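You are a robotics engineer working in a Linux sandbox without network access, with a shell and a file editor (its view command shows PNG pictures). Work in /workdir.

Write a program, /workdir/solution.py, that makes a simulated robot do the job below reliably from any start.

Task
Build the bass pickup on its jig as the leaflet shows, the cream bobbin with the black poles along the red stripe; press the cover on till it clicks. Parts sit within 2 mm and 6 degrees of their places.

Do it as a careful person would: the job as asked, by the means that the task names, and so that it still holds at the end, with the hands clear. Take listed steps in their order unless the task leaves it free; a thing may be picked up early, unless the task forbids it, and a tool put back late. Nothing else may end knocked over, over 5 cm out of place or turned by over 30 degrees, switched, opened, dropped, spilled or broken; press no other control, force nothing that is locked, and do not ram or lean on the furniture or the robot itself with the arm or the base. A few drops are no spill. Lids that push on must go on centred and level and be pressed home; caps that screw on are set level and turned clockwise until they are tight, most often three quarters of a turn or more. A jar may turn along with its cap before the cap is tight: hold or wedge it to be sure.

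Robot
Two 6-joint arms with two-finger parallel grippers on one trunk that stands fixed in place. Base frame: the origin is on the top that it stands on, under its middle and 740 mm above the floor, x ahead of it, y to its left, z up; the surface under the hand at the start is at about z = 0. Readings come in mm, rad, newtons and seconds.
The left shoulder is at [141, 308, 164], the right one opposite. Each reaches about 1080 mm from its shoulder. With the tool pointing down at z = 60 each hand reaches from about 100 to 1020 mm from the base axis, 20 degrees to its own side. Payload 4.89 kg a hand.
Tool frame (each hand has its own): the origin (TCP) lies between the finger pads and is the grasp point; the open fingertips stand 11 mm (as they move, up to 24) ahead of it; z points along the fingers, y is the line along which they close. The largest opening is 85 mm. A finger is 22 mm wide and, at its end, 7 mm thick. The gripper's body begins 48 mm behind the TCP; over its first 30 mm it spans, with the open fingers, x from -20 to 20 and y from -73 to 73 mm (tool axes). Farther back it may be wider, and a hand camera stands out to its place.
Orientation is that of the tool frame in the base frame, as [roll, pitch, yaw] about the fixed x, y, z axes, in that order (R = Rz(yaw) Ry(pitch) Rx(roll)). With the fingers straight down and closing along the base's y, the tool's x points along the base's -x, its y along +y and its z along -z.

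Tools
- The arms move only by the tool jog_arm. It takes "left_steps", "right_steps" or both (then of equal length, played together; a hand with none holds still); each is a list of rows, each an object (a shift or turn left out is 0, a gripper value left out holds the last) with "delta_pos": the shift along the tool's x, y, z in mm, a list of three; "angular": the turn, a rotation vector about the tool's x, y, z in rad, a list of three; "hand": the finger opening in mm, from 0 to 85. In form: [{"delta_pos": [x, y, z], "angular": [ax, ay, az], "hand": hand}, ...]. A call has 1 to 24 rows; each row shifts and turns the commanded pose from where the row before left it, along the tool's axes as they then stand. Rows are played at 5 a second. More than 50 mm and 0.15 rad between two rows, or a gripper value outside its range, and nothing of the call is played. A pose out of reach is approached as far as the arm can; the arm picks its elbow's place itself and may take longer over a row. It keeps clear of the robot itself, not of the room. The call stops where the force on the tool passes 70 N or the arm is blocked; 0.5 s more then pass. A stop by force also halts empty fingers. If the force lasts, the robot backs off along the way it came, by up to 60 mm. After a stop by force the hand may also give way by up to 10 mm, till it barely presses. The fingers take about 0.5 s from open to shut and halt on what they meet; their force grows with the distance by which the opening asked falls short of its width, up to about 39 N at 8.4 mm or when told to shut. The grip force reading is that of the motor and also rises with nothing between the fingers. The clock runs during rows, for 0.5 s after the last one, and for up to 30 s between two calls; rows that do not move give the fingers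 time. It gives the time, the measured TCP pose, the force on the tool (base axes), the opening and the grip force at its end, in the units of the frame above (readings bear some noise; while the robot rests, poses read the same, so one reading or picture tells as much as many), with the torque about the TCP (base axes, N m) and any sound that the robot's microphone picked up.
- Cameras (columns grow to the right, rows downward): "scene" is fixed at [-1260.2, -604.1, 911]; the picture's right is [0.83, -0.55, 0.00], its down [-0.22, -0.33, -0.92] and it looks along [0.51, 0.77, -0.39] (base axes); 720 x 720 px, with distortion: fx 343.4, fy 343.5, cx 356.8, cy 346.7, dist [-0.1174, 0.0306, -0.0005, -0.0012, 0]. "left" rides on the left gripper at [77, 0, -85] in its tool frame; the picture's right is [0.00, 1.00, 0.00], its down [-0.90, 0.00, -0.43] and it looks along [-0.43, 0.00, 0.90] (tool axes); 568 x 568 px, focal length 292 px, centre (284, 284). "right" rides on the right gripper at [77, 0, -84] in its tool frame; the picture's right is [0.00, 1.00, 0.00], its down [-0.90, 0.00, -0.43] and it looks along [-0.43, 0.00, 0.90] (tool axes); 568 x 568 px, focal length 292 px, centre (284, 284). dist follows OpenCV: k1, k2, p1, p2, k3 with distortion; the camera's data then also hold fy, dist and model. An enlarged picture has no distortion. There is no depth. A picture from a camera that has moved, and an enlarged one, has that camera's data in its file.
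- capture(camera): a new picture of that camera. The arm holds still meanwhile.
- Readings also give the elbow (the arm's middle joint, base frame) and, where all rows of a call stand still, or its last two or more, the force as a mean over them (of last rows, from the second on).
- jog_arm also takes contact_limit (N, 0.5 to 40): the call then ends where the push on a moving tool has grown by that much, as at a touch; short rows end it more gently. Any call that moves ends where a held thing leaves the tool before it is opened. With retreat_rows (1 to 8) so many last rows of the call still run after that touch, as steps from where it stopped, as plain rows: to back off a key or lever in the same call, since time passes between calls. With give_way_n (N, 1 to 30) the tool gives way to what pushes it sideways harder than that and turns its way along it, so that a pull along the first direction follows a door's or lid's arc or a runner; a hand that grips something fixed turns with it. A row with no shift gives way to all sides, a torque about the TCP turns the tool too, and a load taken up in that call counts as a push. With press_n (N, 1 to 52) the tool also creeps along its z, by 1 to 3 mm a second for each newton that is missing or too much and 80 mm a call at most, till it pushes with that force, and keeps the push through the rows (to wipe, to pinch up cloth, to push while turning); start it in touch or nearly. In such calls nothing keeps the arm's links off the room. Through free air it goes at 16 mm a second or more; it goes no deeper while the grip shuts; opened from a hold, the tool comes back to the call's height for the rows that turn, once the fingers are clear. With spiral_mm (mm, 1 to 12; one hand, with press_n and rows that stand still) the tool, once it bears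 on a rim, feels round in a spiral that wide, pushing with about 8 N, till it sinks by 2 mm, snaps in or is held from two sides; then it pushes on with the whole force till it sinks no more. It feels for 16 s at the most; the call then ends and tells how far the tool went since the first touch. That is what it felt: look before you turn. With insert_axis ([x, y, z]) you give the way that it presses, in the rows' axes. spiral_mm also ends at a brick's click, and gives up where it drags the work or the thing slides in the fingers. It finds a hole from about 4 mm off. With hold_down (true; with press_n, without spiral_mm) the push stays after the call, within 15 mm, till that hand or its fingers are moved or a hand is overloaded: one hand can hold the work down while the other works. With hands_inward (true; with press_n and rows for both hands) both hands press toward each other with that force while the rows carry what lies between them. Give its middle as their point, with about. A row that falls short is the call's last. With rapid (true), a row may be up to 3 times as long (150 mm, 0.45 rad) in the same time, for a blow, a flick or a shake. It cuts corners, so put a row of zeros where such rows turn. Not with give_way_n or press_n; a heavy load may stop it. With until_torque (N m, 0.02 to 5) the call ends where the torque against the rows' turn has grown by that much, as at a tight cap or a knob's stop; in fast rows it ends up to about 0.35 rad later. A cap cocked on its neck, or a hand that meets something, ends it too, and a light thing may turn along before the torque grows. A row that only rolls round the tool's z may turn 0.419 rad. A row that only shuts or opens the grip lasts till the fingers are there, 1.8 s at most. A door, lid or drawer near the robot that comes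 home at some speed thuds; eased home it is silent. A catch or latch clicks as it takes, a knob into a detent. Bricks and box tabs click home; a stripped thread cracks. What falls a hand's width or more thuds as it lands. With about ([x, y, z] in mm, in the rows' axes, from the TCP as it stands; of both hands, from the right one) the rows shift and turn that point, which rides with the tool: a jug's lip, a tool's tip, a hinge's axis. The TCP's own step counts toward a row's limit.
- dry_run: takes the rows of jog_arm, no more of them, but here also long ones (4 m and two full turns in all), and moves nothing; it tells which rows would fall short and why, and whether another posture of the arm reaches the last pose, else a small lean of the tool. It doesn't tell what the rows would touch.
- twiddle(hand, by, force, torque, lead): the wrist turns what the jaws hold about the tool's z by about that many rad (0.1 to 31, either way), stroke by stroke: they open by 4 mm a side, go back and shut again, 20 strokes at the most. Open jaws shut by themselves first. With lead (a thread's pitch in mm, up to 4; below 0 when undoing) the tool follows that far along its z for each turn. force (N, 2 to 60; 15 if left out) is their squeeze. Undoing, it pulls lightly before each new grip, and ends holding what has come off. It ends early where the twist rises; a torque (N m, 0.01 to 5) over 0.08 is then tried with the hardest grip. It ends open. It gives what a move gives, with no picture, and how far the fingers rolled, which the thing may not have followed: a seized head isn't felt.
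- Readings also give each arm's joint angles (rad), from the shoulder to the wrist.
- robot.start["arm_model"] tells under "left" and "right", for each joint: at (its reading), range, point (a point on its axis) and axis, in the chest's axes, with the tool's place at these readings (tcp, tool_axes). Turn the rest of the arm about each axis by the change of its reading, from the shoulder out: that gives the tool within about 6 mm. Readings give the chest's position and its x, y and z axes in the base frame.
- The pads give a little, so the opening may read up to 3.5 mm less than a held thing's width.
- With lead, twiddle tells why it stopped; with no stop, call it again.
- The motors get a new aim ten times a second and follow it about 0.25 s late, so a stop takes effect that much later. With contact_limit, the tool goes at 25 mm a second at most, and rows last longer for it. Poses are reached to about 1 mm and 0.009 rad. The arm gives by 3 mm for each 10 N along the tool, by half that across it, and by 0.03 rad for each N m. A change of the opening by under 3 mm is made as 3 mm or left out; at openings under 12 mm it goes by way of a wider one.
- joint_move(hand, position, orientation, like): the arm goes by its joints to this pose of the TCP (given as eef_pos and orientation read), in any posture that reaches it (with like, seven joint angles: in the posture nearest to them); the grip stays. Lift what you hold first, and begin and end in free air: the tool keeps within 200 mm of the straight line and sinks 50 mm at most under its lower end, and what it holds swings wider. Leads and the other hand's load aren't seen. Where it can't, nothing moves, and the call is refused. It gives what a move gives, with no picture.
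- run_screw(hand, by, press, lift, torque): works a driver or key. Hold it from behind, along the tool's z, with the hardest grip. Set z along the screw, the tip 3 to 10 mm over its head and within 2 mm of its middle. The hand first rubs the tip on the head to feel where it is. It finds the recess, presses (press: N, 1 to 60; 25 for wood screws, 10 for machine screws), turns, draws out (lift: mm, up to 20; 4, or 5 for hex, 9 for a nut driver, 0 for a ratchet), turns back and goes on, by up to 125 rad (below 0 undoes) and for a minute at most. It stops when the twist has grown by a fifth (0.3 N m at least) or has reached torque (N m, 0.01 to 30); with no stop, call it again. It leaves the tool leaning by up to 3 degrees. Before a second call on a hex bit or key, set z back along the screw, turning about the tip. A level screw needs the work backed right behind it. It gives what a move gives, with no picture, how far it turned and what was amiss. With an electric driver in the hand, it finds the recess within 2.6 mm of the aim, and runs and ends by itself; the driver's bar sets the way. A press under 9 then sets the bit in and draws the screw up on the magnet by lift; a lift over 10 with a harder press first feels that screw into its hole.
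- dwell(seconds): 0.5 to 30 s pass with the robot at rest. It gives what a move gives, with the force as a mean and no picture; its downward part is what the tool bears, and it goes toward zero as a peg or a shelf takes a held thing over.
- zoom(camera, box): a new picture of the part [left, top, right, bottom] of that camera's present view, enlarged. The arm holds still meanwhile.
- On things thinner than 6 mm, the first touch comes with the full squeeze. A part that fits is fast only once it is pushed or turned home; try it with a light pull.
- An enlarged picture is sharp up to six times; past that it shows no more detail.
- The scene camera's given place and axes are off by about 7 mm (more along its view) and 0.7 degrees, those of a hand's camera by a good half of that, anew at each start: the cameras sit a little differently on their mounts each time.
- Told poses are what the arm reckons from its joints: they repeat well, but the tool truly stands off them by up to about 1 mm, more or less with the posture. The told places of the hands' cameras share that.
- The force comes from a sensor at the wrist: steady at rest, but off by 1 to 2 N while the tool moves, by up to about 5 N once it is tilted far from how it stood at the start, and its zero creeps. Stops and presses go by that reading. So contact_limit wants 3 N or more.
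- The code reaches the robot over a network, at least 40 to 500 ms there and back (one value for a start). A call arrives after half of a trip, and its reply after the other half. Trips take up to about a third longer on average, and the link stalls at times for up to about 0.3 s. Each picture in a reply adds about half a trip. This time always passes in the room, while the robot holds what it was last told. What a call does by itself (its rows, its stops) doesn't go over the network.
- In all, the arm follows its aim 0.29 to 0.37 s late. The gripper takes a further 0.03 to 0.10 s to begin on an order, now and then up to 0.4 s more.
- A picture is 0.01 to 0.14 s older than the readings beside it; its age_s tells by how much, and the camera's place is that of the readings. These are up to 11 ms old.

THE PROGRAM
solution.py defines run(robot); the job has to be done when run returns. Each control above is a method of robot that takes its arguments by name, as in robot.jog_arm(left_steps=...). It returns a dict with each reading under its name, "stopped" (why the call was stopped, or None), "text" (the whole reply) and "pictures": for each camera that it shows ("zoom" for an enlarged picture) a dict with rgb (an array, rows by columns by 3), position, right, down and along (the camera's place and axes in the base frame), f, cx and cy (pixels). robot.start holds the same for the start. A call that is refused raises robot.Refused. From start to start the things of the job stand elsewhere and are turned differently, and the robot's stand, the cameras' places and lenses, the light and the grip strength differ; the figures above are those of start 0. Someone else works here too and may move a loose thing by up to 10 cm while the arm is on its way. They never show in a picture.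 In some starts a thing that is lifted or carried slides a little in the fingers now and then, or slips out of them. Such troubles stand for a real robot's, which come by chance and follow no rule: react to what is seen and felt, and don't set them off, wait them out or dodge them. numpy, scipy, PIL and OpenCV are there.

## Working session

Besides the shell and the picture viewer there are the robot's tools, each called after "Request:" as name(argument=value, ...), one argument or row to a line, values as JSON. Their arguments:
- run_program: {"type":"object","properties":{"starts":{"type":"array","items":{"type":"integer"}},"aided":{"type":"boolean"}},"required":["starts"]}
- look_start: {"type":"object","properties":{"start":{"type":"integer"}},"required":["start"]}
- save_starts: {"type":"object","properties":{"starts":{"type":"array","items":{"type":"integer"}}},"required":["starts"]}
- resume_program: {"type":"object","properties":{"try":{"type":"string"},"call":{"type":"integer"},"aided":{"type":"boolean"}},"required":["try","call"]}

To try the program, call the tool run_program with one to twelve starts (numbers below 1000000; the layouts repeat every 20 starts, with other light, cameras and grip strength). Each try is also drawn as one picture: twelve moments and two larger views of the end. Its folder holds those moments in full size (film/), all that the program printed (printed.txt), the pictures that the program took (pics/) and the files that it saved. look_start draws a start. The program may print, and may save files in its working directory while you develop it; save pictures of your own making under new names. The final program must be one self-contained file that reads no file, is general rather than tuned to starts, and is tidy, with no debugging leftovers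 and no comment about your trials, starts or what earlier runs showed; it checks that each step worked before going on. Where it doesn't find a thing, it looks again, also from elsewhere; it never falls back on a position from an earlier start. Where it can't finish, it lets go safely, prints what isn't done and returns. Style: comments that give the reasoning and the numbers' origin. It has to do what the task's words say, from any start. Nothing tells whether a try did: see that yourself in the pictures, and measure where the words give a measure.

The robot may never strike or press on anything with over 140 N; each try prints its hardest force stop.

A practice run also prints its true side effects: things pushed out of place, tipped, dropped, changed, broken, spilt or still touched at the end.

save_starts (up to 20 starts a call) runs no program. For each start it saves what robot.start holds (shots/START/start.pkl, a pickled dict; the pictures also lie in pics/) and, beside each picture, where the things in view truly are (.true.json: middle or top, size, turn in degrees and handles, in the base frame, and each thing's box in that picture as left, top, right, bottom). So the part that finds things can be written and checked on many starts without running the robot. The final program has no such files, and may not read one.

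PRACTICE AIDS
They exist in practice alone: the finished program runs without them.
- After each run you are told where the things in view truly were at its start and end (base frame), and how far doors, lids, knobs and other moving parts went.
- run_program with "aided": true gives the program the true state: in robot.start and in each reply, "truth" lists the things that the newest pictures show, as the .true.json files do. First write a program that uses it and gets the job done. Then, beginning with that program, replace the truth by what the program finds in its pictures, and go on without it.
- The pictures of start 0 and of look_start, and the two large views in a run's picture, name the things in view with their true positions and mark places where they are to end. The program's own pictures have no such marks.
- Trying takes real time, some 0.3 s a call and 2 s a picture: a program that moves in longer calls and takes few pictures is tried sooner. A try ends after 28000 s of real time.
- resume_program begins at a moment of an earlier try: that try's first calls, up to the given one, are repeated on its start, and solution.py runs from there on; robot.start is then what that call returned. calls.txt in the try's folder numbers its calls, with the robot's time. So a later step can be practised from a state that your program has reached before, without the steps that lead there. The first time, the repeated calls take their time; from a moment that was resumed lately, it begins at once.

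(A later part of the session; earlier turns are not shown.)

```bash
cd /workdir; cat src/g_job.py | sed -n 360,680p
```

```text
        arm.move(hand @ Pose.of(z=14))
        # A touch on the way down means that something is under a finger; in the last 2 mm it is the ground.
        if arm.feel(hand, limit=4, step=3) and (hand.inverse() @ arm.pose).p[2] > 2:
            self.doubt(thing, 'something is in the way of the fingers')
        error = (hand.inverse() @ arm.pose).p[2]
        if abs(error) > 0.6:
            arm.follow([arm.aimed @ Pose.of(z=-error)])
        print('   at grasp', six(hand.inverse() @ arm.pose), arm.force)  #dev
        if not thing.kind.size[1] - 2.5 < arm.grip(0) < grasp.width + 2.5:
            arm.grip(grasp.opening)
            self.doubt(thing, 'the fingers missed the %s' % thing.kind.name)
        self.forget(thing)
        self.failed.pop()
        self.hold, self.carried = Hold(arm, thing), True
        # Straight up at first, since the hand may be nearly flat; then back the way it came.
        arm.move(hand.shifted([0, 0, 6]), (hand @ Pose.of(z=25)).shifted([0, 0, 6]), step=15)
        self.hold.check()

    def shove(self, thing):
        """Push a flat part along its length with the shut fingertips, past the end of what it lies against."""
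        arm, obstacles = self.active, self.obstacles(but=thing)
        points = thing.boxes()[0].lattice((9, 5, 2))
        walls = [box for box in obstacles if box.top > thing.pose.p[2] + 4]
        wall = min(walls, key=lambda box: box.distance(points).min())
        frames = [Pose.of(*thing.pose.p, thing.pose.yaw + turn) for turn in (0, math.pi)]
        for frame in sorted(frames, key=lambda frame: (frame.inverse() @ wall.pose.p)[0]):
            for aside, yaw in itertools.product((0, -5, 5), (math.pi / 2, -math.pi / 2)):
                # The fingers come down 3 mm behind it, and stay over the baseplate's ear.
                hand = frame @ Pose.of(-thing.kind.size[0] / 2 - 11, aside, FLOOR + 1.5 + fingertip(0), yaw)
                push, over = 50 * frame.R[:, 0], hand.shifted([0, 0, 25])
                if has_room(arm, [hand, hand.shifted(push)], 0, obstacles) and self.go(arm, over, 0):
                    print('shove', six(hand), push)  #dev
                    arm.feel(hand, limit=4, step=3)
                    arm.feel(arm.aimed.shifted(push), limit=8, step=4)      # it slides with 2 N or so
                    print('   shoved', six(arm.pose), arm.force, arm.reading['stopped'])  #dev
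                    arm.follow([arm.aimed.shifted(-0.05 * push + [0, 0, 25])], step=8)
                    return

    def free_places(self, radius):
        """Places on level ground with nothing within the radius, the nearest to the jig and the hand first."""
        places = [self.bench.frame @ [x, y, 0] for x in range(-330, 331, 30) for y in range(-180, 151, 30)]
        places.sort(key=lambda at: np.linalg.norm(at - self.jig.p) + np.linalg.norm(at - self.active.pose.p))
        obstacles = [box for box in self.obstacles() if box not in (self.bench.table, self.bench.board)]
        for place in places:
            place[2] = self.bench.ground(place)
            if (place[0] > 240 and min(box.distance(place + [0, 0, 5]) for box in obstacles) > radius
                    and abs(self.bench.board.distance(place * [1, 1, 0] - [0, 0, 20])) > min(radius, 19.9)):
                yield place

    def set_aside(self):
        """Put the held thing down where there is room to take it in a better way: a pole on its foot
        if the hand can turn it so, or else lying where a steep grasp has room."""
        hold = self.hold
        arm, thing = hold.arm, hold.thing
        attitude = Pose.of(z=POLE.top * hold.endwise)
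        if thing.lying and not hold.endwise:
            attitude = Pose([0, 0, POLE_RADIUS], thing.pose.R)
        obstacles = self.obstacles()

        def handy(pose):
            plain = [(grasp, pose @ grasp.hand) for grasp in grasps_of(thing, pose, DEPTH) if grasp.cost == 0]
            plain.sort(key=lambda way: arm.winding(way[1]))
            return any(grasp.fits(arm, hand, obstacles) and arm.reaches(hand) for grasp, hand in plain[:2])

        for place in self.free_places(25 if thing.kind is POLE else 70):
            poses = [Pose.of(*place, yaw) @ attitude for yaw in TURNS]
            for pose in sorted(poses, key=lambda pose: abs(arm.state(hold.hand_for(pose))[3] - arm.aim[3])):
                hand = hold.hand_for(pose)
                if (has_room(arm, [hand.shifted([0, 0, 2]), hand @ Pose.of(z=40)], hold.width + 8, obstacles)
                        and handy(pose) and arm.reaches(hand) and self.carry(pose.shifted([0, 0, 10]))):
                    print('aside', six(pose), six(hand))  #dev
                    arm.feel(hand.shifted([0, 0, -4]))
                    hold.check()
                    self.let_go(25)
                    # A standing pole has no front, and is always given the base's axes.
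                    thing.pose, thing.sight = Pose.of(*pose.p) if hold.endwise else pose, None
                    del thing.shades[:-1]
                    self.loose.append(thing)
                    return
        raise Unfinished('there is no free place for the %s' % thing.kind.name)

    def let_go(self, rise):
        arm, width, self.hold = self.hold.arm, self.hold.width, None
        arm.grip(width + 8)
        arm.move(arm.aimed.shifted([0, 0, 2]) @ Pose.of(z=rise), step=15)

    # ---- putting in

    def see_both(self, step):
        """The held part and its seat, in one picture where possible, so that the camera's errors cancel."""
        hold = self.hold
        arm, thing = hold.arm, hold.thing
        TAG[0] = 'held'  #dev
        view = whole = self.look_at_pickup(arm)
        if thing.kind is POLE:
            view = arm.look(hold.pose @ [0, 0, -POLE.top], 65)
        if not hold.see(view):
            return False
        held = thing.boxes(view.hand @ hold.inside)
        if not self.see_jig(whole.without(held)):
            if not (self.spot_jig(arm) and self.carry(hold.pose)):
                raise Unfinished('the jig is not in sight')
            return False
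        for index in step.hosts:
            self.see_built(view.without(held), self.built[index])
        return True

    def aim_at(self, step):
        """The held part's pose on its seat. Of the two ways round, bobbins lie as in the leaflet, with
        the winding showing at the left end; the other parts go the way that winds the wrist less."""
        hold, seat = self.hold, self.seat(step)
        ways = [seat] if step.kind is COIL else [seat, seat @ Pose.of(yaw=math.pi)]
        return min(ways, key=lambda way: hold.arm.winding(hold.hand_for(way)))

    def lower(self, step, shift):
        """One try to bring the held part past its rim. Tells whether it is in."""
        hold, seat = self.hold, self.aim_at(step).shifted(shift)
        arm = hold.arm

        def hand(height, x=0.0, y=0.0):
            return hold.hand_for(seat.shifted([x, y, height]))

        def height():
            return hold.pose.p[2] - seat.p[2]

        def rub(top, radius):
            """The play is about 0.5 mm, as much as the arm's own error. So the part is rubbed round twice
            while it sinks 1.5 mm, which makes 4 N on a rim: more would turn it in the fingers."""
            arm.follow([hand(top + 0.3 - 1.8 * i / 16, *point[:2])
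                        for i, point in enumerate(arc(0, 0, 0, radius, 17, sweep=4.25 * math.pi))] + [hand(top - 1.5)])
            print('   rubbed', six(seat.inverse() @ hold.pose)[:3], arm.force)  #dev

        def push():
            """A chamfer stops it only for a moment, so it is pushed again as long as that gains something."""
            last = rim + 0.2
            while arm.feel(hand(bottom - 1.2), limit=4) and bottom + 1.2 < height() < last - 0.4:
                last = height()
                print('   stop', six(seat.inverse() @ hold.pose)[:3], arm.force)  #dev

        # It cannot go lower than its seat, nor than where the fingertips land on something.
        bottom = max(0.0, JIG_TOP + step.under + fingertip(hold.width) - hand(0).p[2])
        rim, before = step.entry, arm.force[2]
        if arm.feel(hand(rim + 1)):     # a touch sooner than expected
            if step.kind is POLE:
                hold.felt(height() - rim)
        elif step.kind is POLE:
            push()
            if height() > rim - 2.5:
                rub(height(), 0.5)
                push()
        else:
            rub(rim, 0.7)
            if arm.force[2] - before < 2.5 or height() < rim - 1:
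                push()
        hold.check()
        inside = height() < rim - 1.5
        print('   lowered', six(seat.inverse() @ hold.pose)[:3], arm.force, 'bottom %.1f' % bottom, 'in' if inside else 'BLOCKED')  #dev
        if not inside:
            arm.move(arm.aimed.shifted([0, 0, 5]), step=3)
        return inside

    def insert(self, step):
        """Bring the held part into its seat. False if it will not go."""
        hold = self.hold
        if not self.carry(self.aim_at(step).shifted([0, 0, step.entry + 12])):
            return False
        if not self.see_both(step):
            return False
        for attempt in range(7):
            hold.arm.move(hold.hand_for(self.aim_at(step).shifted([0, 0, step.entry + 3.5])), step=10)
            hold.check()
            if not self.see_both(step):
                return False
            # From the third try on it aims a little aside, each time another way.
            shift = (attempt > 1) * 0.6 * np.array([math.cos(2.4 * attempt), math.sin(2.4 * attempt), 0])
            hold.arm.move(hold.hand_for(self.aim_at(step).shifted(shift + [0, 0, step.entry + 3])))
            if self.lower(step, shift):
                return True
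        return False

    def press_home(self, arm, step):
        """Press the middle of a part that was let go. Tells whether it is then home."""
        # Shut fingers fit between the poles; on the cover they bear on both its sides, outside of them.
        opening = 38 if step.kind is LID else 0
        seat = self.seat(step)
        yaw = seat.yaw + math.pi * round(wrap(arm.aim[3] - seat.yaw) / math.pi)
        home = Pose.of(*seat.p[:2], seat.p[2] + step.kind.top + fingertip(opening), yaw)
        arm.move(home.shifted([0, 0, step.entry + 5]), opening=opening)
        arm.feel(home.shifted([0, 0, -3]), step=1.5)

        def proud():
            return arm.pose.p[2] - home.p[2]

        print('   touch %.1f' % proud())  #dev
        # The cover waits 2 mm up on its catches. What stands higher has an edge on a rim, and is rubbed off it.
        loose = 2.8 if step.kind is LID else 1.0
        for radius in (0.0,) if step.kind is POLE else (0.8, 1.4, 2.0):
            if proud() > loose:
                arm.rub(radius, 5)
                print('   rub %.1f' % proud(), arm.force)  #dev
        if step.kind is LID and proud() < loose:
            arm.press_till_click(42)        # push fits take up to 30 N
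        seated = arm.clicked if step.kind is LID else abs(proud()) < 1.5
        print('   proud %.1f' % proud(), arm.clicked)  #dev
        # What both fingertips bear on counts as held, so the robot ends the move as they leave it.
        arm.follow([home.shifted([0, 0, 10])], step=5)
        arm.move(home.shifted([0, 0, 30]))
        return seated

    def confirm(self, step):
        """Count the part that was let go as built, if it feels and looks so."""
        arm, thing = self.active, self.placed
        # A cocked part may come free only as the fingers leave it, so it gets a second press.
        home = self.press_home(arm, step) or self.press_home(arm, step)
        thing.pose, self.placed = self.seat(step), None
        self.built.append(thing)
        TAG[0] = 'set'  #dev
        arm.grip(60)
        view = self.look_at_pickup(arm)
        self.see_jig(view)
        shown = [self.see_built(view, part) for part in (self.built[1:3] if step.kind is POLE else [thing])]
        print('   shown', shown)  #dev
        if home and (step.kind is POLE or shown[0] > 0.5):
            self.snapshot, self.carried = (arm, arm.aimed, view), False
            return
        self.built.pop()
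        self.last_seen = thing.pose.p
        if home and step.kind is LID:       # to take it again would lift the whole pickup off the jig
            raise Unfinished('the cover has clicked, but is not seen in its seat')
        raise Setback('the %s is not in its seat' % step.name)

    # ---- the job

    def choose(self, step):
        for again in (False, True):
            if again:   # what is known may be out of date
                self.loose, self.vacant = [thing for thing in self.loose if thing.kind is not step.kind], []
                self.search(self.stations())
            things = [thing for thing in self.loose if thing.kind is step.kind and thing.may_be(step.light)]
            if things:
                return min(things, key=lambda thing: (
                    thing.light != step.light, thing.failures, np.linalg.norm(thing.pose.p - self.active.pose.p)))
        raise Unfinished('no %s can be found' % step.name)

    def do(self, step):
        if self.placed:
            return self.confirm(step)
        thing = self.choose(step)
        thing.failures += 1
        for _ in range(5):
            self.pick(thing, step)
            self.active.clicked = False
            if self.hold.inside.tilt < 0.2 and self.insert(step):
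                self.placed = thing
                self.let_go(step.entry + 5)
                return self.confirm(step)
            self.set_aside()
        raise Setback('the %s will not go in' % step.name)

    def recover(self, step):
        """Get the hand empty and away, and find what has gone missing."""
        arm = self.active
        if self.hold and self.hold.kept:
            arm.move(arm.aimed @ Pose.of(z=15))
            self.set_aside()
        elif self.hold:
            self.last_seen = self.hold.pose.p
            # What slipped out right over its seat may well have fallen into it.
            if np.linalg.norm((self.last_seen - self.seat(step).p)[:2]) < 4:
                self.placed = self.hold.thing
            self.hold = None
        if arm.aim[2] < 90:
            arm.move(arm.aimed @ Pose.of(z=40))
        if not self.placed:
            if step.kind is POLE and self.carried and self.lacks(POLE):
                self.scan_pickup()
            self.search(self.stations())

    def build(self):
        self.set_up()
        setbacks = 0
        while len(self.built) < len(STEPS):
            step = STEPS[len(self.built)]
            print('STEP', len(self.built), step.name, self.active.reading['clock'])  #dev
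            try:
                if setbacks:
                    self.recover(step)
                self.do(step)
                setbacks = 0
            except Setback as trouble:
                print('%s; trying again' % trouble)
                setbacks += 1
                if setbacks > 12:   # four of them may go on a closer look at the poles of the other colour
                    raise Unfinished(trouble)

    def clear_away(self):
        """Put down what is still held, and take the hand away."""
        if self.hold and self.hold.kept:
            self.set_aside()
        if self.active:
            self.park(self.active)


def run(robot):
    robot = Spy(robot)  #dev
    job = Job(robot)
    for work in (job.build, job.clear_away):
        try:
            work()
        except (Unfinished, Setback, robot.Refused) as trouble:
            print('Stopped: %s' % trouble)
    info(job)  #dev
    left = [step.name for step in STEPS[len(job.built):]]
    print('Not done: ' + ', '.join(left) if left else 'The pickup is built.')
```

```bash
cd /workdir; cat src/f_hold.py src/c_vision.py src/d_things.py
```

```text
class Hold:
    """A thing in the fingers, which have just shut on it."""

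    def __init__(self, arm, thing):
        self.arm, self.thing, self.width = arm, thing, arm.opening
        self.inside = arm.pose.inverse() @ thing.pose   # its pose in the hand's frame
        self.inside.p[1] = 0.0                          # the fingers draw it to their middle
        x, _, z = self.inside.R[:, 2]
        self.endwise = thing.kind is POLE and abs(z) > 0.7      # so that the hand can stand it up
        if self.endwise:
            # A pole has no front, so its frame is turned to suit the hand.
            self.inside.R = Pose.of(pitch=math.atan(x / z)).R
        self.gripped = self.inside                      # stays as it is when the pictures renew the other

    @property
    def pose(self):
        return self.arm.pose @ self.inside

    @property
    def kept(self):
        return abs(self.arm.opening - self.width) < 3

    @property
    def reach(self):
        """How far it hangs below the TCP when the hand is upright."""
        return -min(box.lattice((2, 2, 2))[:, 2].min() for box in self.thing.boxes(self.inside))

    def hand_for(self, pose):
        return pose @ self.inside.inverse()

    def check(self):
        if not self.kept:
            raise Setback('the %s slipped out' % self.thing.kind.name)

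    def fit(self, view, guess, sink, nod, reach=1.5):
        """(share of its edges that show, pose). Between flat pads it can slide and nod, but hardly turn otherwise."""
        edges = self.thing.kind.edges
        pose = refine([view], edges, guess, [2, 1, sink, 0.005, nod, 0.01], reach)
        return support(view, edges, pose), pose

    def fit_pole(self, view):
        """A pole is too small to show its distance; that is left to the touch."""
        fits, gripped = [self.fit(view, view.hand @ self.inside, 0.2, 0.04)], view.hand @ self.gripped
        if fits[0][0] < 0.93:
            # The holes and seated poles behind it have the same round edges, and would mislead a wide
            # search. So only narrow fits compete, and a mm from the grasp costs as much as one edge point.
            fits += [self.fit(view, gripped @ Pose.of(x), 0.2, 0.01, reach=0.6) for x in (0, -0.5, 0.5, -1, 1)]
        return max(fits, key=lambda found: found[0] - 0.04 * min(2, np.linalg.norm(found[1].p - gripped.p)))

    def fit_flat(self, view):
        edges, before = self.thing.kind.edges, view.hand @ self.inside
        score, pose = self.fit(view, before, 1.0, 0.04)
        change = before.inverse() @ pose
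        if abs(change.p[2]) < 1.5 and change.tilt < 0.02:
            # The picture tells the distance to 1 % only. Unless it has slid, the grasp tells it better.
            score, pose = self.fit(view, before, 0.03, 0.001)
        if score < 0.8:     # it may have slid by more than the fit reaches
            slid = [view.hand @ Pose(self.inside.p - [0, 0, drop], Pose.of(pitch=nod).R @ self.inside.R)
                    for drop in (0, 2.5) for nod in np.arange(-3, 4) * 0.08]
            rough = sorted((matches(view, edges, guess, 8, cell=0.5)[0] for guess in slid), key=lambda found: -found[0])
            other = max((self.fit(view, guess, 1.0, 0.04) for _, guess in rough[:3]), key=lambda found: found[0])
            score, pose = other if other[0] > score + 0.08 else (score, pose)
        return score, pose

    def see(self, view):
        """Renew the thing's pose in the hand. False if it does not show clearly, and has to be taken anew."""
        # A pole's true fit shows some nine tenths of its edges; one that mixes in a hole's shows about 0.7.
        fit, least = (self.fit_pole, 0.75) if self.thing.kind is POLE else (self.fit_flat, 0.5)
        score, pose = fit(view)
        print('   held %.2f' % score, six(view.hand.inverse() @ pose), 'was', six(self.inside)[[0, 2, 4]])  #dev
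        if score > least:
            self.inside = view.hand.inverse() @ pose
        return score > least

    def felt(self, lower):
        """The touch says that it hangs so much lower than was thought: farther along the line of sight, then."""
        sight = self.inside.p - self.arm.mount.p
        self.inside = self.inside.shifted(sight * lower / -sight[2])


# ------------------------------------------------------------------ vision

def sample(image, pixels):
    pixels = pixels.astype(np.float32)
    return cv2.remap(image, pixels[..., 0], pixels[..., 1], cv2.INTER_LINEAR,
                     borderMode=cv2.BORDER_REPLICATE)


def told_pose(picture):
    axes = np.array([picture['right'], picture['down'], picture['along']]).T
    return Pose(picture['position'], Rotation.from_matrix(axes).as_matrix())


class View:
    """A hand camera's picture, with the pose that it was taken from."""

    def __init__(self, picture, correction):
        self.rgb = np.asarray(picture['rgb'], np.float32)
        # On a log scale an edge is as strong in a shadow as in the light; the
        # 30 keeps the grain of black things from being blown up.
        self.tone = np.log(cv2.GaussianBlur(self.rgb, (0, 0), 1.0) + 30)
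        self.f = picture['f']
        self.centre = np.array([picture['cx'], picture['cy']]) - 0.5
        self.told = told_pose(picture)
        self.camera = self.told.nudged(correction)
        self.open = np.zeros(self.rgb.shape[:2], np.uint8)    # 1 where the picture is to be used
        self.open[3:-3, 3:-3] = 1

    def without(self, boxes, grown=1.0):
        """The same view, blind where these blocks show in it."""
        other = copy.copy(self)
        other.open = self.open.copy()
        for box in boxes:
            points = box.lattice((5, 5, 5), grown)
            points = points[(points - self.camera.p) @ self.camera.R[:, 2] > 15]
            if len(points):
                cv2.fillConvexPoly(other.open, cv2.convexHull(np.rint(self.project(points)).astype(np.int32)), 0)
        return other

    def unlike(self, before, z):
        """The same view, blind where the level z looks as it did from nearly the same place."""
        pixels = np.moveaxis(np.indices(self.open.shape)[::-1], 0, -1)
        change = self.tone - sample(before.tone, before.project(self.on_plane(pixels, z)))
        changed = np.abs(change - np.median(change)).max(axis=-1) > 0.15    # grain reaches a third of that
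        # Thin lines are only edges that have shifted a little.
        changed = cv2.erode(changed.astype(np.uint8) & self.open, np.ones((7, 7)))
        other = copy.copy(self)
        other.open = self.open & cv2.dilate(changed, np.ones((35, 35)))
        return other

    def project(self, points):
        local = (points - self.camera.p) @ self.camera.R
        return self.centre + self.f * local[..., :2] / np.maximum(local[..., 2:], 1e-6)

    def on_plane(self, pixels, z):
        """The points at height z that these pixels show."""
        flat = (np.asarray(pixels, float) - self.centre) / self.f
        rays = np.concatenate([flat, np.ones_like(flat[..., :1])], axis=-1) @ self.camera.R.T
        return self.camera.p + rays * (z - self.camera.p[2]) / rays[..., 2:]

    def pixel_size(self, point):
        return float(np.linalg.norm(point - self.camera.p)) / self.f

    def shows(self, points):
        column, row = np.moveaxis(np.clip(np.rint(self.project(points)), 0, len(self.open) - 1), -1, 0)
        return self.open[row.astype(int), column.astype(int)] > 0

    def grey(self, points):
        """The brightness, from 1 to 255, at a grid of points."""
        return np.maximum(sample(self.rgb.mean(axis=-1), self.project(points)), 1)

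    def from_above(self, centre, half, cell):
        """The level square around a point, redrawn in cells as seen from straight
        above. Gives the tones and the cells' places; rows follow x, columns y."""
        steps = np.arange(-half, half + 1) * cell
        grid = centre + np.stack(np.meshgrid(steps, steps, [0.0], indexing='ij'), axis=-1)[:, :, 0]
        blur = 0.5 * cell / self.pixel_size(centre)
        tone = cv2.GaussianBlur(self.tone, (0, 0), blur) if blur > 0.7 else self.tone
        return sample(tone, self.project(grid)), grid


def edge_directions(tone):
    """The direction of the colour edge at each cell, as the cosine and sine of
    twice its angle, so that dark on light equals light on dark. The length
    runs from 0 on plain ground to 1 at a strong edge."""
    tone = cv2.GaussianBlur(tone, (0, 0), 0.7)
    along_x, along_y = np.gradient(tone, axis=(0, 1))
    xx, yy, xy = ((a * b).sum(axis=-1) for a, b in
                  ((along_x, along_x), (along_y, along_y), (along_x, along_y)))
    # A step in tone of 0.025 a cell is just clear of grain and wood figure, but shadows
    # reach that too; a quarter of the length is kept for edges that are much stronger.
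    weight = 0.75 / (xx + yy + 0.025 ** 2) + 0.25 / (xx + yy + 0.2 ** 2)
    return np.dstack([yy - xx, -2 * xy]) * weight[..., None]


def matches(view, shape, pose, radius, turns=(0.0,), cell=1.0, allowed=None, count=1, apart=12.0):
    """Slide a shape over its level, up to radius either way, turned by each of the
    turns. Gives the best few (score, pose); the score is 1 if all edges show as they
    should. allowed tells for an array of places whether the shape may lie there."""
    eye, stencils = view.camera.p, []
    level = seen_from(shape, pose, eye)[0][:, 2].max()
    anchor = np.array([*pose.p[:2], level])
    for turn in turns:
        turned = Pose(pose.p, Pose.of(yaw=turn).R @ pose.R)
        points, tangents = seen_from(shape, turned, eye)
        flat = view.on_plane(view.project(points), level)
        ahead = view.on_plane(view.project(points + 0.1 * tangents), level) - flat
        stencils.append((turned.R, (flat - anchor)[:, :2] / cell, 2 * np.arctan2(ahead[:, 1], ahead[:, 0])))
    size = int(max(np.abs(offsets).max() for _, offsets, _ in stencils)) + 2
    tone, grid = view.from_above(anchor, int(radius / cell) + size, cell)
    field = (edge_directions(tone) * view.shows(grid)[..., None]).astype(np.float32)
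    places = grid[size:-size, size:-size] - anchor + pose.p
    maps = []
    for _, offsets, angles in stencils:
        stencil = np.zeros((2 * size + 1, 2 * size + 1, 2), np.float32)
        rows, columns = np.rint(offsets + size).astype(int).T
        np.add.at(stencil, (rows, columns), np.stack([np.cos(angles), np.sin(angles)], axis=1))
        maps.append(cv2.matchTemplate(field, stencil, cv2.TM_CCORR) / len(angles))
    scores, best_turn = np.max(maps, axis=0), np.argmax(maps, axis=0)
    if allowed is not None:
        scores[~allowed(places)] = -1
    found = []
    for _ in range(count):
        at = np.unravel_index(scores.argmax(), scores.shape)
        found.append((float(scores[at]), Pose(places[at], stencils[best_turn[at]][0])))
        scores[np.linalg.norm(places - places[at], axis=-1) < apart] = -1
    return found


def slopes(view, points, tangents, reach):
    """How fast the tone changes along a line across each expected edge point, so many pixels
    either way. Gives the points' pixels, the lines' directions, the steps along them and the slopes."""
    pixels = view.project(points)
    along = unit(view.project(points + 0.1 * tangents) - pixels)
    across = along[:, ::-1] * [-1, 1]
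    steps = np.arange(-reach - 1, reach + 1.01, 0.5)
    lines = pixels[:, None] + steps[:, None] * across[:, None]
    profile = sum(sample(view.tone, lines + side * along[:, None]) for side in (-1.5, 0, 1.5)) / 3
    return pixels, across, steps[1:-1], np.linalg.norm(profile[:, 2:] - profile[:, :-2], axis=-1)


def trace(view, points, tangents, reach):
    """Search across each expected edge point for the real edge. Gives where
    it is, its normal, and whether there is a clear one."""
    pixels, across, steps, slope = slopes(view, points, tangents, reach)
    before, here, after = slope[:, :-2], slope[:, 1:-1], slope[:, 2:]
    # Of several edges, a near one is preferred to a somewhat stronger far one.
    merit = here * ((here >= before) & (here >= after)) / (1 + 2 * (steps[1:-1] / reach) ** 2)
    at = np.arange(len(points)), merit.argmax(axis=1)
    curve = np.minimum(before[at] - 2 * here[at] + after[at], -1e-9)
    offset = steps[1:-1][at[1]] + 0.25 * np.clip((before[at] - after[at]) / curve, -1, 1)
    return pixels + across * offset[:, None], across, merit[at] > 0.012


LEVEL = np.array([3, 3, 0.05, 0.001, 0.001, 0.05])      # the spread of what can only slide and turn
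FREE = np.array([3, 3, 5, 0.1, 0.1, 0.05])              # and of what may also lie aslant


def refine(views, shape, guess, spread, reach=2.0):
    """The pose at which a shape's edges best lie on those in the views. spread
    is how far the guess may be off, along and about its own axes; reach, in mm,
    is how far the first search for the edges goes."""
    state = np.zeros(7)
    # Blur makes bright things look larger; the seventh unknown is that growth, in pixels.
    spread = np.append(spread, 0.5)
    for narrowing in (1.0, 0.6, 0.35, 0.2):
        pose, traced = guess.nudged(state * spread), []
        for view in views:
            points, tangents = seen_from(shape, pose, view.camera.p)
            pixels = max(2.0, narrowing * reach / view.pixel_size(pose.p))
            found, across, clear = trace(view, points, tangents, pixels)
            clear &= view.shows(points)
            traced.append((view, pose.inverse() @ points[clear], found[clear], across[clear],
                           max(0.5, pixels / 4)))

        def misfit(trial):
            moved = guess.nudged(trial * spread)
            errors = [(((view.project(moved @ points) - found) * across).sum(axis=1)
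                       + trial[6] * spread[6]) / scale for view, points, found, across, scale in traced]
            # Cauchy's loss, for the edges alone: a wrong edge soon stops pulling.
            errors = np.concatenate(errors)
            return np.concatenate([np.sign(errors) * np.sqrt(np.log1p(errors ** 2)), trial])

        state = least_squares(misfit, state, method='lm', max_nfev=80).x
    return guess.nudged(state * spread)


def support(view, shape, pose, slack=0.35, least=0.3):
    """The share of a shape's visible edge that has a picture's edge within slack mm."""
    points, tangents = seen_from(shape, pose, view.camera.p)
    seen = view.shows(points)
    if seen.mean() < least:
        return 0.0
    pixels = max(1.0, slack / view.pixel_size(pose.p))
    found, across, clear = trace(view, points[seen], tangents[seen], 2 * pixels + 0.5)
    offsets = ((found - view.project(points[seen])) * across).sum(axis=1)
    # Here too the whole shape may look larger or smaller by some tenths of a pixel.
    return max(float((clear & (np.abs(offsets - growth) < pixels)).mean()) for growth in np.linspace(-0.6, 0.6, 5))


def crispness(view, shape, pose):
    """The share of a shape's edge that shows as a sharp one; that of a shadow is some mm wide."""
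    points, tangents = seen_from(shape, pose, view.camera.p)
    _, _, steps, slope = slopes(view, points, tangents, 7)
    peak = slope[:, np.abs(steps) <= 2].max(axis=1)
    return float(((peak > 0.02) & (peak > 4 * np.percentile(slope, 25, axis=1)) & view.shows(points)).mean())


# ------------------------------------------------------- things and steps

class Kind:
    def __init__(self, name, size, edges, top, sure, shade=None):
        self.name, self.size, self.edges = name, size, edges
        self.top = top      # the height of its top in its own frame
        self.sure = sure    # the score that shadows and other things' edges do not reach
        self.shade = shade  # tells its colour, if there are two


BASEPLATE = Kind('baseplate', TRAY, BASEPLATE_EDGES, TRAY[2], 0.55)
COIL = Kind('bobbin', BOBBIN, BOBBIN_EDGES, BOBBIN[2], 0.66, bobbin_shade)
LID = Kind('cover', COVER, COVER_EDGES, COVER[2], 0.66)
POLE = Kind('pole', (2 * POLE_RADIUS, 2 * POLE_RADIUS, POLE_LENGTH), pole_edges, POLE_LENGTH / 2, 0.47, pole_shade)


class Thing:
    def __init__(self, kind, pose, view):
        self.kind, self.pose = kind, pose
        self.sight = view.camera.p, unit(pose.p - view.camera.p)
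        self.shades = []        # from each look: above 0 speaks for a light colour, below for black
        self.failures = 0
        self.note_colour(view)

    @property
    def light(self):
        """Cream or silver rather than black, by the last and closest looks; None if its kind has one colour."""
        return bool(np.median(self.shades[1:][-3:] or self.shades) > 0) if self.shades else None

    def may_be(self, light):
        """The first look is from afar, and may mistake the colour."""
        return len(self.shades) < 2 or self.light == light

    @property
    def lying(self):
        return self.kind is POLE and abs(self.pose.R[2, 2]) < 0.7

    def boxes(self, pose=None):
        pose = pose or self.pose
        half = np.array(self.kind.size) / 2
        if self.kind is POLE:
            return [Box(pose, -half, half)]
        boxes = [Box(pose, half * [-1, -1, 0], half * [1, 1, 2])]
        if self.kind is BASEPLATE:
            boxes.append(Box(pose, (-EAR_SPAN / 2, -EAR_WIDTH / 2, 0), (EAR_SPAN / 2, EAR_WIDTH / 2, FLOOR)))
        return boxes

    def note_colour(self, view):
        if self.kind.shade:
            self.shades.append(self.kind.shade(view, self.pose))


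def boxes_of(things):
    return [box for thing in things for box in thing.boxes()]


DEPTH = 7.0     # of a grasp: most of a flat part's side, with 2 mm left under the fingertips
SHALLOW = 3.7   # lets a bobbin sink 2 mm into its pocket before a fingertip lands on the other one


class Step:
    """A part of the pickup and its seat.

    hosts   the earlier steps whose parts carry it; none for the jig
    place   its seat in their frame
    entry   how high over its seat it meets the rim that it has to pass
    under   how high over the jig there is something under the fingertips
    depth   how far down from its top the fingers take it
    """

    def __init__(self, name, kind, light, hosts, place, entry, under, depth=DEPTH):
        self.name, self.kind, self.light, self.hosts = name, kind, light, hosts
        self.place, self.entry, self.under, self.depth = Pose.of(*place), entry, under, depth


POCKET = TRAY[2] - FLOOR
STEPS = [
    Step('baseplate', BASEPLATE, None, (), (0, 0, 0), PIN_HEIGHT, 0),
    Step('cream bobbin', COIL, True, (0,), (0, -ROW, FLOOR), POCKET, TRAY[2]),
    # One finger comes down on the first bobbin, so the second is taken by its very top.
    Step('black bobbin', COIL, False, (0,), (0, ROW, FLOOR), POCKET, FLOOR + BOBBIN[2], depth=SHALLOW),
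    *(Step('silver pole', POLE, True, (2,), (x, 0, POLE_LENGTH / 2), BOBBIN[2], FLOOR + POLE_LENGTH) for x in HOLES),
    *(Step('black pole', POLE, False, (1,), (x, 0, POLE_LENGTH / 2), BOBBIN[2], FLOOR + POLE_LENGTH) for x in HOLES),
    Step('cover', LID, None, (1, 2), (0, 0, POCKET), BOBBIN[2] - POCKET, 0),
]
```

```bash
cd /workdir; cat t66.py; echo ------; cat t60.py; echo -----; cat t62.py; echo ----; cat x_dev.py; ls runs | tail -80 | tr '\n' ' '; cat src/b_geometry.py | sed -n 95,187p
```

```text
import pickle,json,numpy as np,cv2,sys
from PIL import Image
from final_v2 import *
np.set_printoptions(precision=2,suppress=True,linewidth=170)
def six(p): return np.r_[p.p, np.degrees(Rotation.from_matrix(p.R).as_euler('ZYX'))]
def view(run,n):
    j=json.load(open('runs/%s/pics/%03d_zoom.json'%(run,n))); j['rgb']=np.array(Image.open('runs/%s/pics/%03d_zoom.png'%(run,n)).convert('RGB'))
    j['position']=np.array(j['position']); return View(j,np.zeros(6))
if __name__=='__main__':
    ims=[]
    for a,b in ((242,253),(287,343),(287,351),(287,365)):
        A,B=view('038_start306',a),view('038_start306',b); U=B.unlike(A,DECK)
        print(a,b,B.camera.p-A.camera.p,U.open.mean())
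        im=B.rgb.astype(np.uint8).copy(); im[U.open==0]//=3
        ims.append(np.vstack([A.rgb.astype(np.uint8),im]))
    Image.fromarray(np.hstack(ims)).resize((1800,900)).save('m1.png')
------
# gather every look at a held pole from the logged runs
import glob,re,pickle,numpy as np
rows=[]
for d in sorted(glob.glob('runs/0[23]*/')):
    try: L=pickle.load(open(d+'log.pkl','rb')); T=open(d+'dev.txt').read().split('\n')
    except Exception as e: continue
    if L[-1]['tag']!='info': continue
    cal=L[-1]['cal']; step=None; pic=None; g=0
    for l in T:
        if l.startswith('STEP'): step=l.split()[1:4]
        if l.startswith('   at grasp'): g+=1
        m=re.match(r'\s+pic (\d+)',l)
        if m: pic=int(m.group(1))
        m=re.match(r'\s+held ([\d.]+) \[(.*?)\] was \[(.*?)\]',l)
        if m and step and step[2]=='pole':
            p=L[pic]
            rows.append(dict(run=d,step=int(step[0]),grasp=g,pic=pic,score=float(m.group(1)),six=np.array(m.group(2).split(),float),was=np.array(m.group(3).split(),float),p=p,cal=cal[p['hand']]))
pickle.dump(rows,open('heldpoles.pkl','wb'))
print(len(rows))
s=np.array([r['score'] for r in rows]); n=np.array([r['six'][4]-r['was'][2] for r in rows])
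print('score pct',np.percentile(s,[0,1,2,5,10,50]))
print('nod change pct',np.percentile(abs(n),[50,90,95,99,100]))
for r in rows:
    if r['score']<0.8 or abs(r['six'][4]-r['was'][2])>2.0 or abs(r['six'][0]-r['was'][0])>1.2:
        t=[t for t in (r['p']['truth'] or []) if 'pole' in t['name'] and t['centre'][2]>50]
        print(r['run'],r['step'],r['pic'],r['score'],r['six'][[0,2,4]],r['was'],[(x['tilt']) for x in t], np.degrees(r['p']['ori'][1]).round(1))
-----
import pickle,numpy as np,cv2,itertools,sys
from multiprocessing import Pool
from t61 import *
import t61
R=pickle.load(open('heldpoles.pkl','rb'))
def vw(r):
    p=dict(r['p']); p['rgb']=cv2.imdecode(p['rgb'],1); v=View(p,r['cal']['correction']); v.hand=v.told@Pose(*r['cal']['mount']).inverse()
    return v.without(finger_boxes(v.hand,p['opening']))
def see2(self,view):
    edges,before=pole_edges,view.hand@self.inside
    def fitted(guess,sink=0.2,nod=0.04,reach=1.5):
        pose=refine([view],edges,guess,[2,1,sink,0.005,nod,0.01],reach)
        return support(view,edges,pose),pose
    def better(held,others):
        other=max(others,key=lambda f:f[0]); return other if other[0]>held[0]+MARGIN else held
    score,pose=fitted(before)
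    if score<0.93:
        gripped=view.hand@self.gripped
        fits=[(score,pose)]+[fitted(gripped@Pose.of(x),nod=0.01,reach=0.6) for x in (0,-0.5,0.5,-1,1)]
        score,pose=max(fits,key=lambda f:f[0]-MARGIN*min(2,np.linalg.norm(f[1].p-gripped.p)))
    if score<0.8:
        slid=[view.hand@Pose(self.inside.p-[0,0,drop],Pose.of(pitch=nod).R@self.inside.R) for drop in (0,2.5) for nod in np.arange(-3,4)*0.08]
        rough=sorted((matches(view,edges,g,8,cell=0.5)[0] for g in slid),key=lambda f:-f[0])
        other=max((fitted(g) for _,g in rough[:3]),key=lambda f:f[0])
        score,pose=other if other[0]>score+0.08 else (score,pose)
    if score>0.5: self.inside=view.hand.inverse()@pose
    return score>0.5
MARGIN=float(sys.argv[1]) if len(sys.argv)>1 else 0.0
def one(group):
    out=[]; vs=[vw(r) for r in group]; x,z,n=group[0]['was']
    for dx in (-0.5,0,0.5):
        res=[]
        for f in (Hold.see,see2):
            h=Hold.__new__(Hold); h.thing=type('T',(),dict(kind=POLE)); h.inside=Pose.of(x+dx,0,z,pitch=np.radians(n)); h.gripped=h.inside
            for v in vs[:2]: f(h,v)
            foot=h.inside@[0,0,-8.5]
            res.append([support(v,pole_edges,v.hand@h.inside),foot[0],np.degrees(np.arcsin(h.inside.R[0,2]))-n])
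        out.append(res)
    return out
if __name__=='__main__':
    G=[list(g) for k,g in itertools.groupby(R,key=lambda r:(r['run'],r['grasp']))]
    G=[g for g in G if len(g)>=2 and not any(k in g[0]['run'] for k in ('028_start100','029_start109'))]
    with Pool() as P: O=np.array(P.map(one,G))
    print(len(G))
    for k,name in enumerate(('old','new')):
        o=O[:,:,k]; print(name,'score',np.percentile(o[...,0],[0,1,5,50]),'|nod|',np.percentile(abs(o[...,2]),[50,90,99,100]),'foot spread',np.percentile(np.ptp(o[...,1],axis=1),[50,90,99,100]))
    for g,o in zip(G,O):
        if abs(o[:,1,2]).max()>2 or np.ptp(o[:,1,1])>0.3 or abs(o[1,0,1]-o[1,1,1])>0.4: print(g[0]['run'],g[0]['pic'],g[0]['step'],'old',o[:,0].ravel(),'new',o[:,1].ravel())
    for x0 in (-0.3,0,0.3,0.8):
        h=Hold.__new__(Hold); h.thing=type('T',(),dict(kind=POLE)); h.inside=h.gripped=Pose.of(x0,0,-26.4)
        for n in [297,300]:
            v=view(n); see2(h,v); print(x0,n,'%.2f'%support(v,pole_edges,v.hand@h.inside),six(h.inside)[[0,2,4]])
----


# ---- dev only
import pickle
np.set_printoptions(precision=2, suppress=True, linewidth=170)
LOG = []
class Spy:
    def __init__(s, robot):
        s.r = robot; s.start = robot.start; s.Refused = robot.Refused; s.truth = {}; s.pic = None; s.n = 0; s.last = robot.start
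    def __getattr__(s, k):
        f = getattr(s.r, k)
        def g(**kw):
            if s.n == 1300:
                s.n += 1; raise Unfinished('dev call limit')
            r = f(**kw); s.n += 1
            if k in ('jog_arm', 'dwell'): s.last = r
            if k in ('zoom', 'capture'):
                h = kw['camera']; p = dict(r['pictures']['zoom' if k == 'zoom' else h]); t = r.get('truth')
                t = t['things'] if isinstance(t, dict) else t
                p.update(hand=h, eef=s.last.get(h + '_eef_pos'), ori=s.last.get(h + '_orientation'), opening=s.last.get(h + '_opening'), truth=t, tag=TAG[0], call=s.n)
                p['rgb'] = cv2.imencode('.png', np.asarray(p['rgb'], np.uint8))[1]; LOG.append(p); s.things = t; print('      pic', len(LOG) - 1, TAG[0])
            return r
        return g
TAG = ['']
def save(): pickle.dump(LOG, open('log.pkl', 'wb'))
import warnings; warnings.simplefilter("ignore")
def six(p):
    return np.r_[p.p, np.degrees(Rotation.from_matrix(p.R).as_euler('ZYX'))]
def info(job):
    LOG.append(dict(tag='info', cal={a.side: dict(correction=a.correction, jig=(a.jig.p, a.jig.R), mount=(a.mount.p, a.mount.R), bias=a.bias) for a in job.arms if hasattr(a, 'jig')})); save()
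def say(r, h):
    print('   ', r['clock'], r[h+'_eef_pos'], r[h+'_force'], r[h+'_opening'], r['stopped'], [l for l in r['text'].split('\n') if not any(l.startswith(k) for k in ('left', 'right', 'clock', 'chest', 'head pan', 'stopped'))])
def tr(robot, *names):
    for t in robot.things or []:
        if any(n in t['name'] for n in names): print('    truth', t['name'], t['centre'], t['yaw'], t['tilt'], t['foot_top_z'])

import builtins
_OUT = []
def print(*a, **k):
    line = ' '.join(str(x) for x in a); _OUT.append(line)
    open('dev.txt', 'a').write(line + '\n')
    if not line.startswith((' ', 'scan', 'grasp', 'STEP', 'aside', 'shove', 'no way')): builtins.print(line)
031_start109 032_start102 032_start105 032_start109 033_start102 033_start105 033_start109 034_start1 034_start12 034_start22 034_start3 034_start30 034_start44 034_start48 034_start5 034_start51 034_start66 034_start7 034_start9 035_start200 035_start201 035_start202 035_start203 035_start204 035_start205 035_start206 035_start207 035_start208 035_start209 035_start210 035_start211 036_start212 036_start213 036_start214 036_start215 036_start216 036_start217 036_start218 036_start219 036_start222 036_start223 036_start232 036_start233 037_start222 038_start300 038_start301 038_start302 038_start303 038_start304 038_start305 038_start306 038_start307 038_start308 038_start309 038_start310 038_start311 039_start402 039_start403 039_start406 039_start410 039_start412 039_start413 039_start414 039_start415 039_start416 039_start417 039_start418 039_start419 040_start500 040_start501 040_start504 040_start505 040_start507 040_start508 040_start509 040_start511 040_start522 040_start526 040_start535 040_start538     edges = [rectangle(0, 0, top, length, width, 3)]
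    for side in (-1, 1):
        edges.append(rectangle(0, side * ROW, top, length - 2 * WALL, 1.5 * WALL - width / 2, 4))
        root, end, y = side * (length / 2 + 4), side * EAR_SPAN / 2, side * EAR_WIDTH / 2
        corners = [(root, -y, FLOOR), (end, -y, FLOOR), (end, y, FLOOR), (root, y, FLOOR)]
        edges += [segment(a, b, 1.5) for a, b in zip(corners, corners[1:])]
        edges.append(hole(side * PIN_X, 0, FLOOR, EAR_HOLE))
    return np.vstack(edges)


def pole_edges(eye):
    """What an eye at this place in the pole's frame sees of it. The frame lies
    in the pole's middle, with z along its axis."""
    up = math.copysign(1, eye[2])
    face, rim = up * POLE_LENGTH / 2, up * (POLE_LENGTH / 2 - POLE_CHAMFER)
    bearing, aside = math.atan2(eye[1], eye[0]), math.hypot(eye[0], eye[1])
    slant = math.atan2(aside, abs(eye[2] - face))
    edges = [arc(0, 0, rim, POLE_RADIUS, 12, bearing - math.pi / 2, math.pi)]
    if slant < 0.8:     # the far half of a 45 degree chamfer is still in sight
        edges.append(arc(0, 0, rim, POLE_RADIUS, 12, bearing + math.pi / 2, math.pi))
    else:               # and from here on, the chamfer at the other end
        edges.append(arc(0, 0, -face, POLE_RADIUS - POLE_CHAMFER, 10, bearing - 1.2, 2.4))
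    if slant < 1.45:
        edges.append(arc(0, 0, face, POLE_RADIUS - POLE_CHAMFER, 20))
    else:
        edges.append(arc(0, 0, face, POLE_RADIUS - POLE_CHAMFER, 10, bearing - 1.2, 2.4))
    if slant > 0.15:    # the side shows
        half = math.acos(POLE_RADIUS / aside)
        for way in (-1, 1):
            x, y = (POLE_RADIUS * f(bearing + way * half) for f in (math.cos, math.sin))
            edges.append(segment((x, y, way * -rim), (x, y, way * rim), 1 / math.sin(slant)))
        edges.append(arc(0, 0, -rim, POLE_RADIUS, 12, bearing - half, 2 * half))
    return np.vstack(edges)


def seen_from(shape, pose, eye):
    """Points and tangents, in the base frame, of a shape: its edges, or a
    function that gives them for the place of the eye."""
    edges = shape(pose.inverse() @ eye) if callable(shape) else shape
    return pose @ edges[:, :3], edges[:, 3:] @ pose.R.T


class Box:
    """A block, given by two corners in some frame."""

    def __init__(self, frame, low, high):
        self.pose = frame @ Pose.of(*np.add(low, high) / 2)
        self.half = np.abs(np.subtract(high, low)) / 2
        self.top = self.pose.p[2] + np.abs(self.pose.R[2]) @ self.half

    def lattice(self, counts, grown=0.0):
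        axes = [np.linspace(-half, half, count) for half, count in zip(self.half + grown, counts)]
        return self.pose @ np.stack(np.meshgrid(*axes), axis=-1).reshape(-1, 3)

    def sides(self):
        """Its four upright faces, as thin blocks."""
        x, y, z = self.half
        return [Box(self.pose, (i * x, j * y, -z), (-j * x, i * y, z)) for i in (-1, 1) for j in (-1, 1)]

    def distance(self, points):
        """How far each point is outside the block; below zero inside it."""
        beyond = np.abs(self.pose.inverse() @ points) - self.half
        return np.linalg.norm(np.maximum(beyond, 0), axis=-1) + np.minimum(beyond.max(axis=-1), 0)


def round_block(frame, radius, bottom, top):
    """An upright cylinder, as the four boxes that make up an octagon."""
    return [Box(frame @ Pose.of(yaw=turn), (-radius, -0.414 * radius, bottom), (radius, 0.414 * radius, top))
            for turn in np.arange(4) * math.pi / 4]


def fingertip(opening):
    """How far the fingertips stand ahead of the TCP. They swing on 57 mm links:
    11 mm ahead when open, as the data sheet says, and 24.6 by touch when nearly shut."""
    return 11.0 + 57.15 * (math.sqrt(1 - (opening / 114.3 - 0.094) ** 2) - 0.759)


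def finger_boxes(hand, opening):
    """The pads, the fingers behind them, their links and the palm."""
    inner, tip = opening / 2, -fingertip(opening)
    boxes = []
    for side in (-1, 1):
        boxes += [Box(hand, (-11, side * inner, tip), (11, side * (inner + 7.5), tip + 7)),
                  Box(hand, (-11, side * inner, tip + 7), (11, side * (inner + 14), tip + 41)),
                  Box(hand, (-19, side * inner, tip + 41), (19, side * (inner / 2 + 42), 48)),
                  Box(hand, (-20, 0, 48), (20, side * 73, 80))]
    return boxes


STRIPE_SIDES, STRIPE_ENDS = (edges[np.abs(edges[:, 3 + axis]) > 0.5] for axis, edges in enumerate(
    rectangle(0, STRIPE_Y, STRIPE_Z, *STRIPE, spacing) for spacing in (2.0, 1.0)))
STRIPE_EDGES = np.vstack([STRIPE_SIDES, STRIPE_ENDS])
BASEPLATE_EDGES, BOBBIN_EDGES, COVER_EDGES = baseplate_edges(), bobbin_edges(), cover_edges()
```

```bash
cd /workdir; grep -h "again bobbin" runs/0[23]*/dev.txt | awk '{print $NF}' | sort -n | awk '{a[NR]=$1} END {for(i=1;i<=NR;i++) printf "%s ", a[i]; print ""}'; cat runs/040_start522/printed.txt; cat runs/040_start500/printed.txt; cat runs/040_start509/printed.txt
```

```text
-1.63 -1.34 -1.32 -1.30 -1.28 -1.26 -1.20 -1.20 -1.20 -1.17 -1.15 -1.14 -1.14 -1.13 -1.11 -1.08 -1.07 -1.07 -1.06 -1.06 -1.06 -1.02 -0.98 -0.98 -0.97 -0.96 -0.95 -0.95 -0.93 -0.92 -0.92 -0.91 -0.91 -0.91 -0.89 -0.88] -0.82 -0.82 -0.79 -0.77 -0.77 -0.74 -0.73 -0.73 -0.73 -0.72 -0.71 -0.70 -0.69 -0.69 -0.67 -0.65 -0.62 -0.59 -0.59 -0.58 -0.58 -0.57 -0.57 -0.56 -0.56 -0.54 -0.53 -0.53 -0.52 -0.52 -0.51 -0.48 -0.48 -0.47 -0.47 -0.46 -0.45 -0.42 -0.40 -0.40 -0.39 -0.39 -0.39] -0.38 -0.36 -0.35 -0.33 -0.30 -0.30 -0.28 -0.22] -0.21 -0.19] -0.13] -0.09] -0.07 -0.06] -0.05] -0.05] -0.04] -0.04] -0.04] -0.04] -0.04] -0.04]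 -0.03] -0.03] -0.03] -0.03] -0.03] -0.03] -0.03] -0.03] -0.03] -0.03] -0.03] -0.03] -0.03] -0.02] -0.02] -0.02] -0.02] -0.02] -0.02] -0.02] -0.02] -0.02] -0.02] -0.02] -0.02] -0.02] -0.02] -0.02] -0.02] -0.02] -0.01] -0.01] -0.01] -0.01] -0.01] -0.01] -0.01] -0.01] -0.01] -0.01] -0.01] -0.01] -0.01] -0.01] -0.01] -0.01] -0.01] -0.01] -0.01] -0.01] -0.01] -0.01] ] ] ] ] ] ] ] ] ] ] ] ] ] ] ] ] 0.01] 0.01] 0.01] 0.01] 0.01] 0.01] 0.01] 0.01] 0.01] 0.01] 0.01] 0.01] 0.01] 0.01] 0.01] 0.01] 0.01] 0.01] 0.01] 0.01] 0.01] 0.01] 0.01] 0.01] 0.01] 0.01] 0.01] 0.02 0.02 0.02] 0.02] 0.02] 0.02] 0.02] 0.02] 0.02] 0.02] 0.02] 0.02] 0.02] 0.03] 0.03] 0.03] 0.03] 0.03] 0.03] 0.03] 0.03] 0.03] 0.04 0.04] 0.04] 0.04] 0.04] 0.04] 0.04] 0.04] 0.04] 0.04] 0.05] 0.05] 0.05] 0.07] 0.07] 0.09 0.09] 0.09] 0.12] 0.14] 0.14] 0.16 0.16 0.22 0.22 0.23 0.24] 0.25] 0.27] 0.28 0.28 0.28] 0.30 0.32 0.32 0.32] 0.33 0.33] 0.34 0.35 0.36 0.37 0.37 0.38 0.38 0.38 0.40 0.40 0.40 0.42 0.42 0.44 0.44 0.48] 0.49 0.51 0.52 0.52 0.56 0.57 0.57 0.57 0.57 0.58 0.59 0.59 0.60 0.60 0.61 0.61 0.62 0.64 0.65 0.65 0.66 0.68 0.68 0.68 0.69 0.69 0.70 0.70 0.71 0.72 0.73 0.74 0.74 0.74 0.76 0.76 0.76 0.78 0.80 0.89 0.94] 2.83] 2.92] 3.02] 3.03] 3.07] 3.12] 3.14] 3.48] 7.92] 19.94] 
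this bobbin has the other colour; trying again
this bobbin has the other colour; trying again
The pickup is built.
the black bobbin will not go in; trying again
the black bobbin will not go in; trying again
the black bobbin will not go in; trying again
stopped in row 16 (left hand): the held thing left the tool; the commanded pose is now the measured one; trying again
the black bobbin is not in its seat; trying again
there is no room to take the bobbin; trying again
there is no room to take the bobbin; trying again
this bobbin has the other colour; trying again
this bobbin has the other colour; trying again
there is no room to take the bobbin; trying again
there is no room to take the bobbin; trying again
there is no room to take the bobbin; trying again
there is no room to take the bobbin; trying again
Stopped: there is no room to take the bobbin
Not done: black bobbin, silver pole, silver pole, silver pole, silver pole, black pole, black pole, black pole, black pole, cover
stopped in row 6 (left hand): the held thing left the tool; the commanded pose is now the measured one; trying again
this pole has the other colour; trying again
the pole is no longer where it was; trying again
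this pole has the other colour; trying again
the pole is no longer where it was; trying again
the pole is no longer where it was; trying again
the pole is no longer where it was; trying again
the pole is no longer where it was; trying again
the pole is no longer where it was; trying again
the pole is no longer where it was; trying again
the pole is no longer where it was; trying again
the pole is no longer where it was; trying again
the pole is no longer where it was; trying again
Stopped: the pole is no longer where it was
Not done: black pole, black pole, black pole, black pole, cover
```

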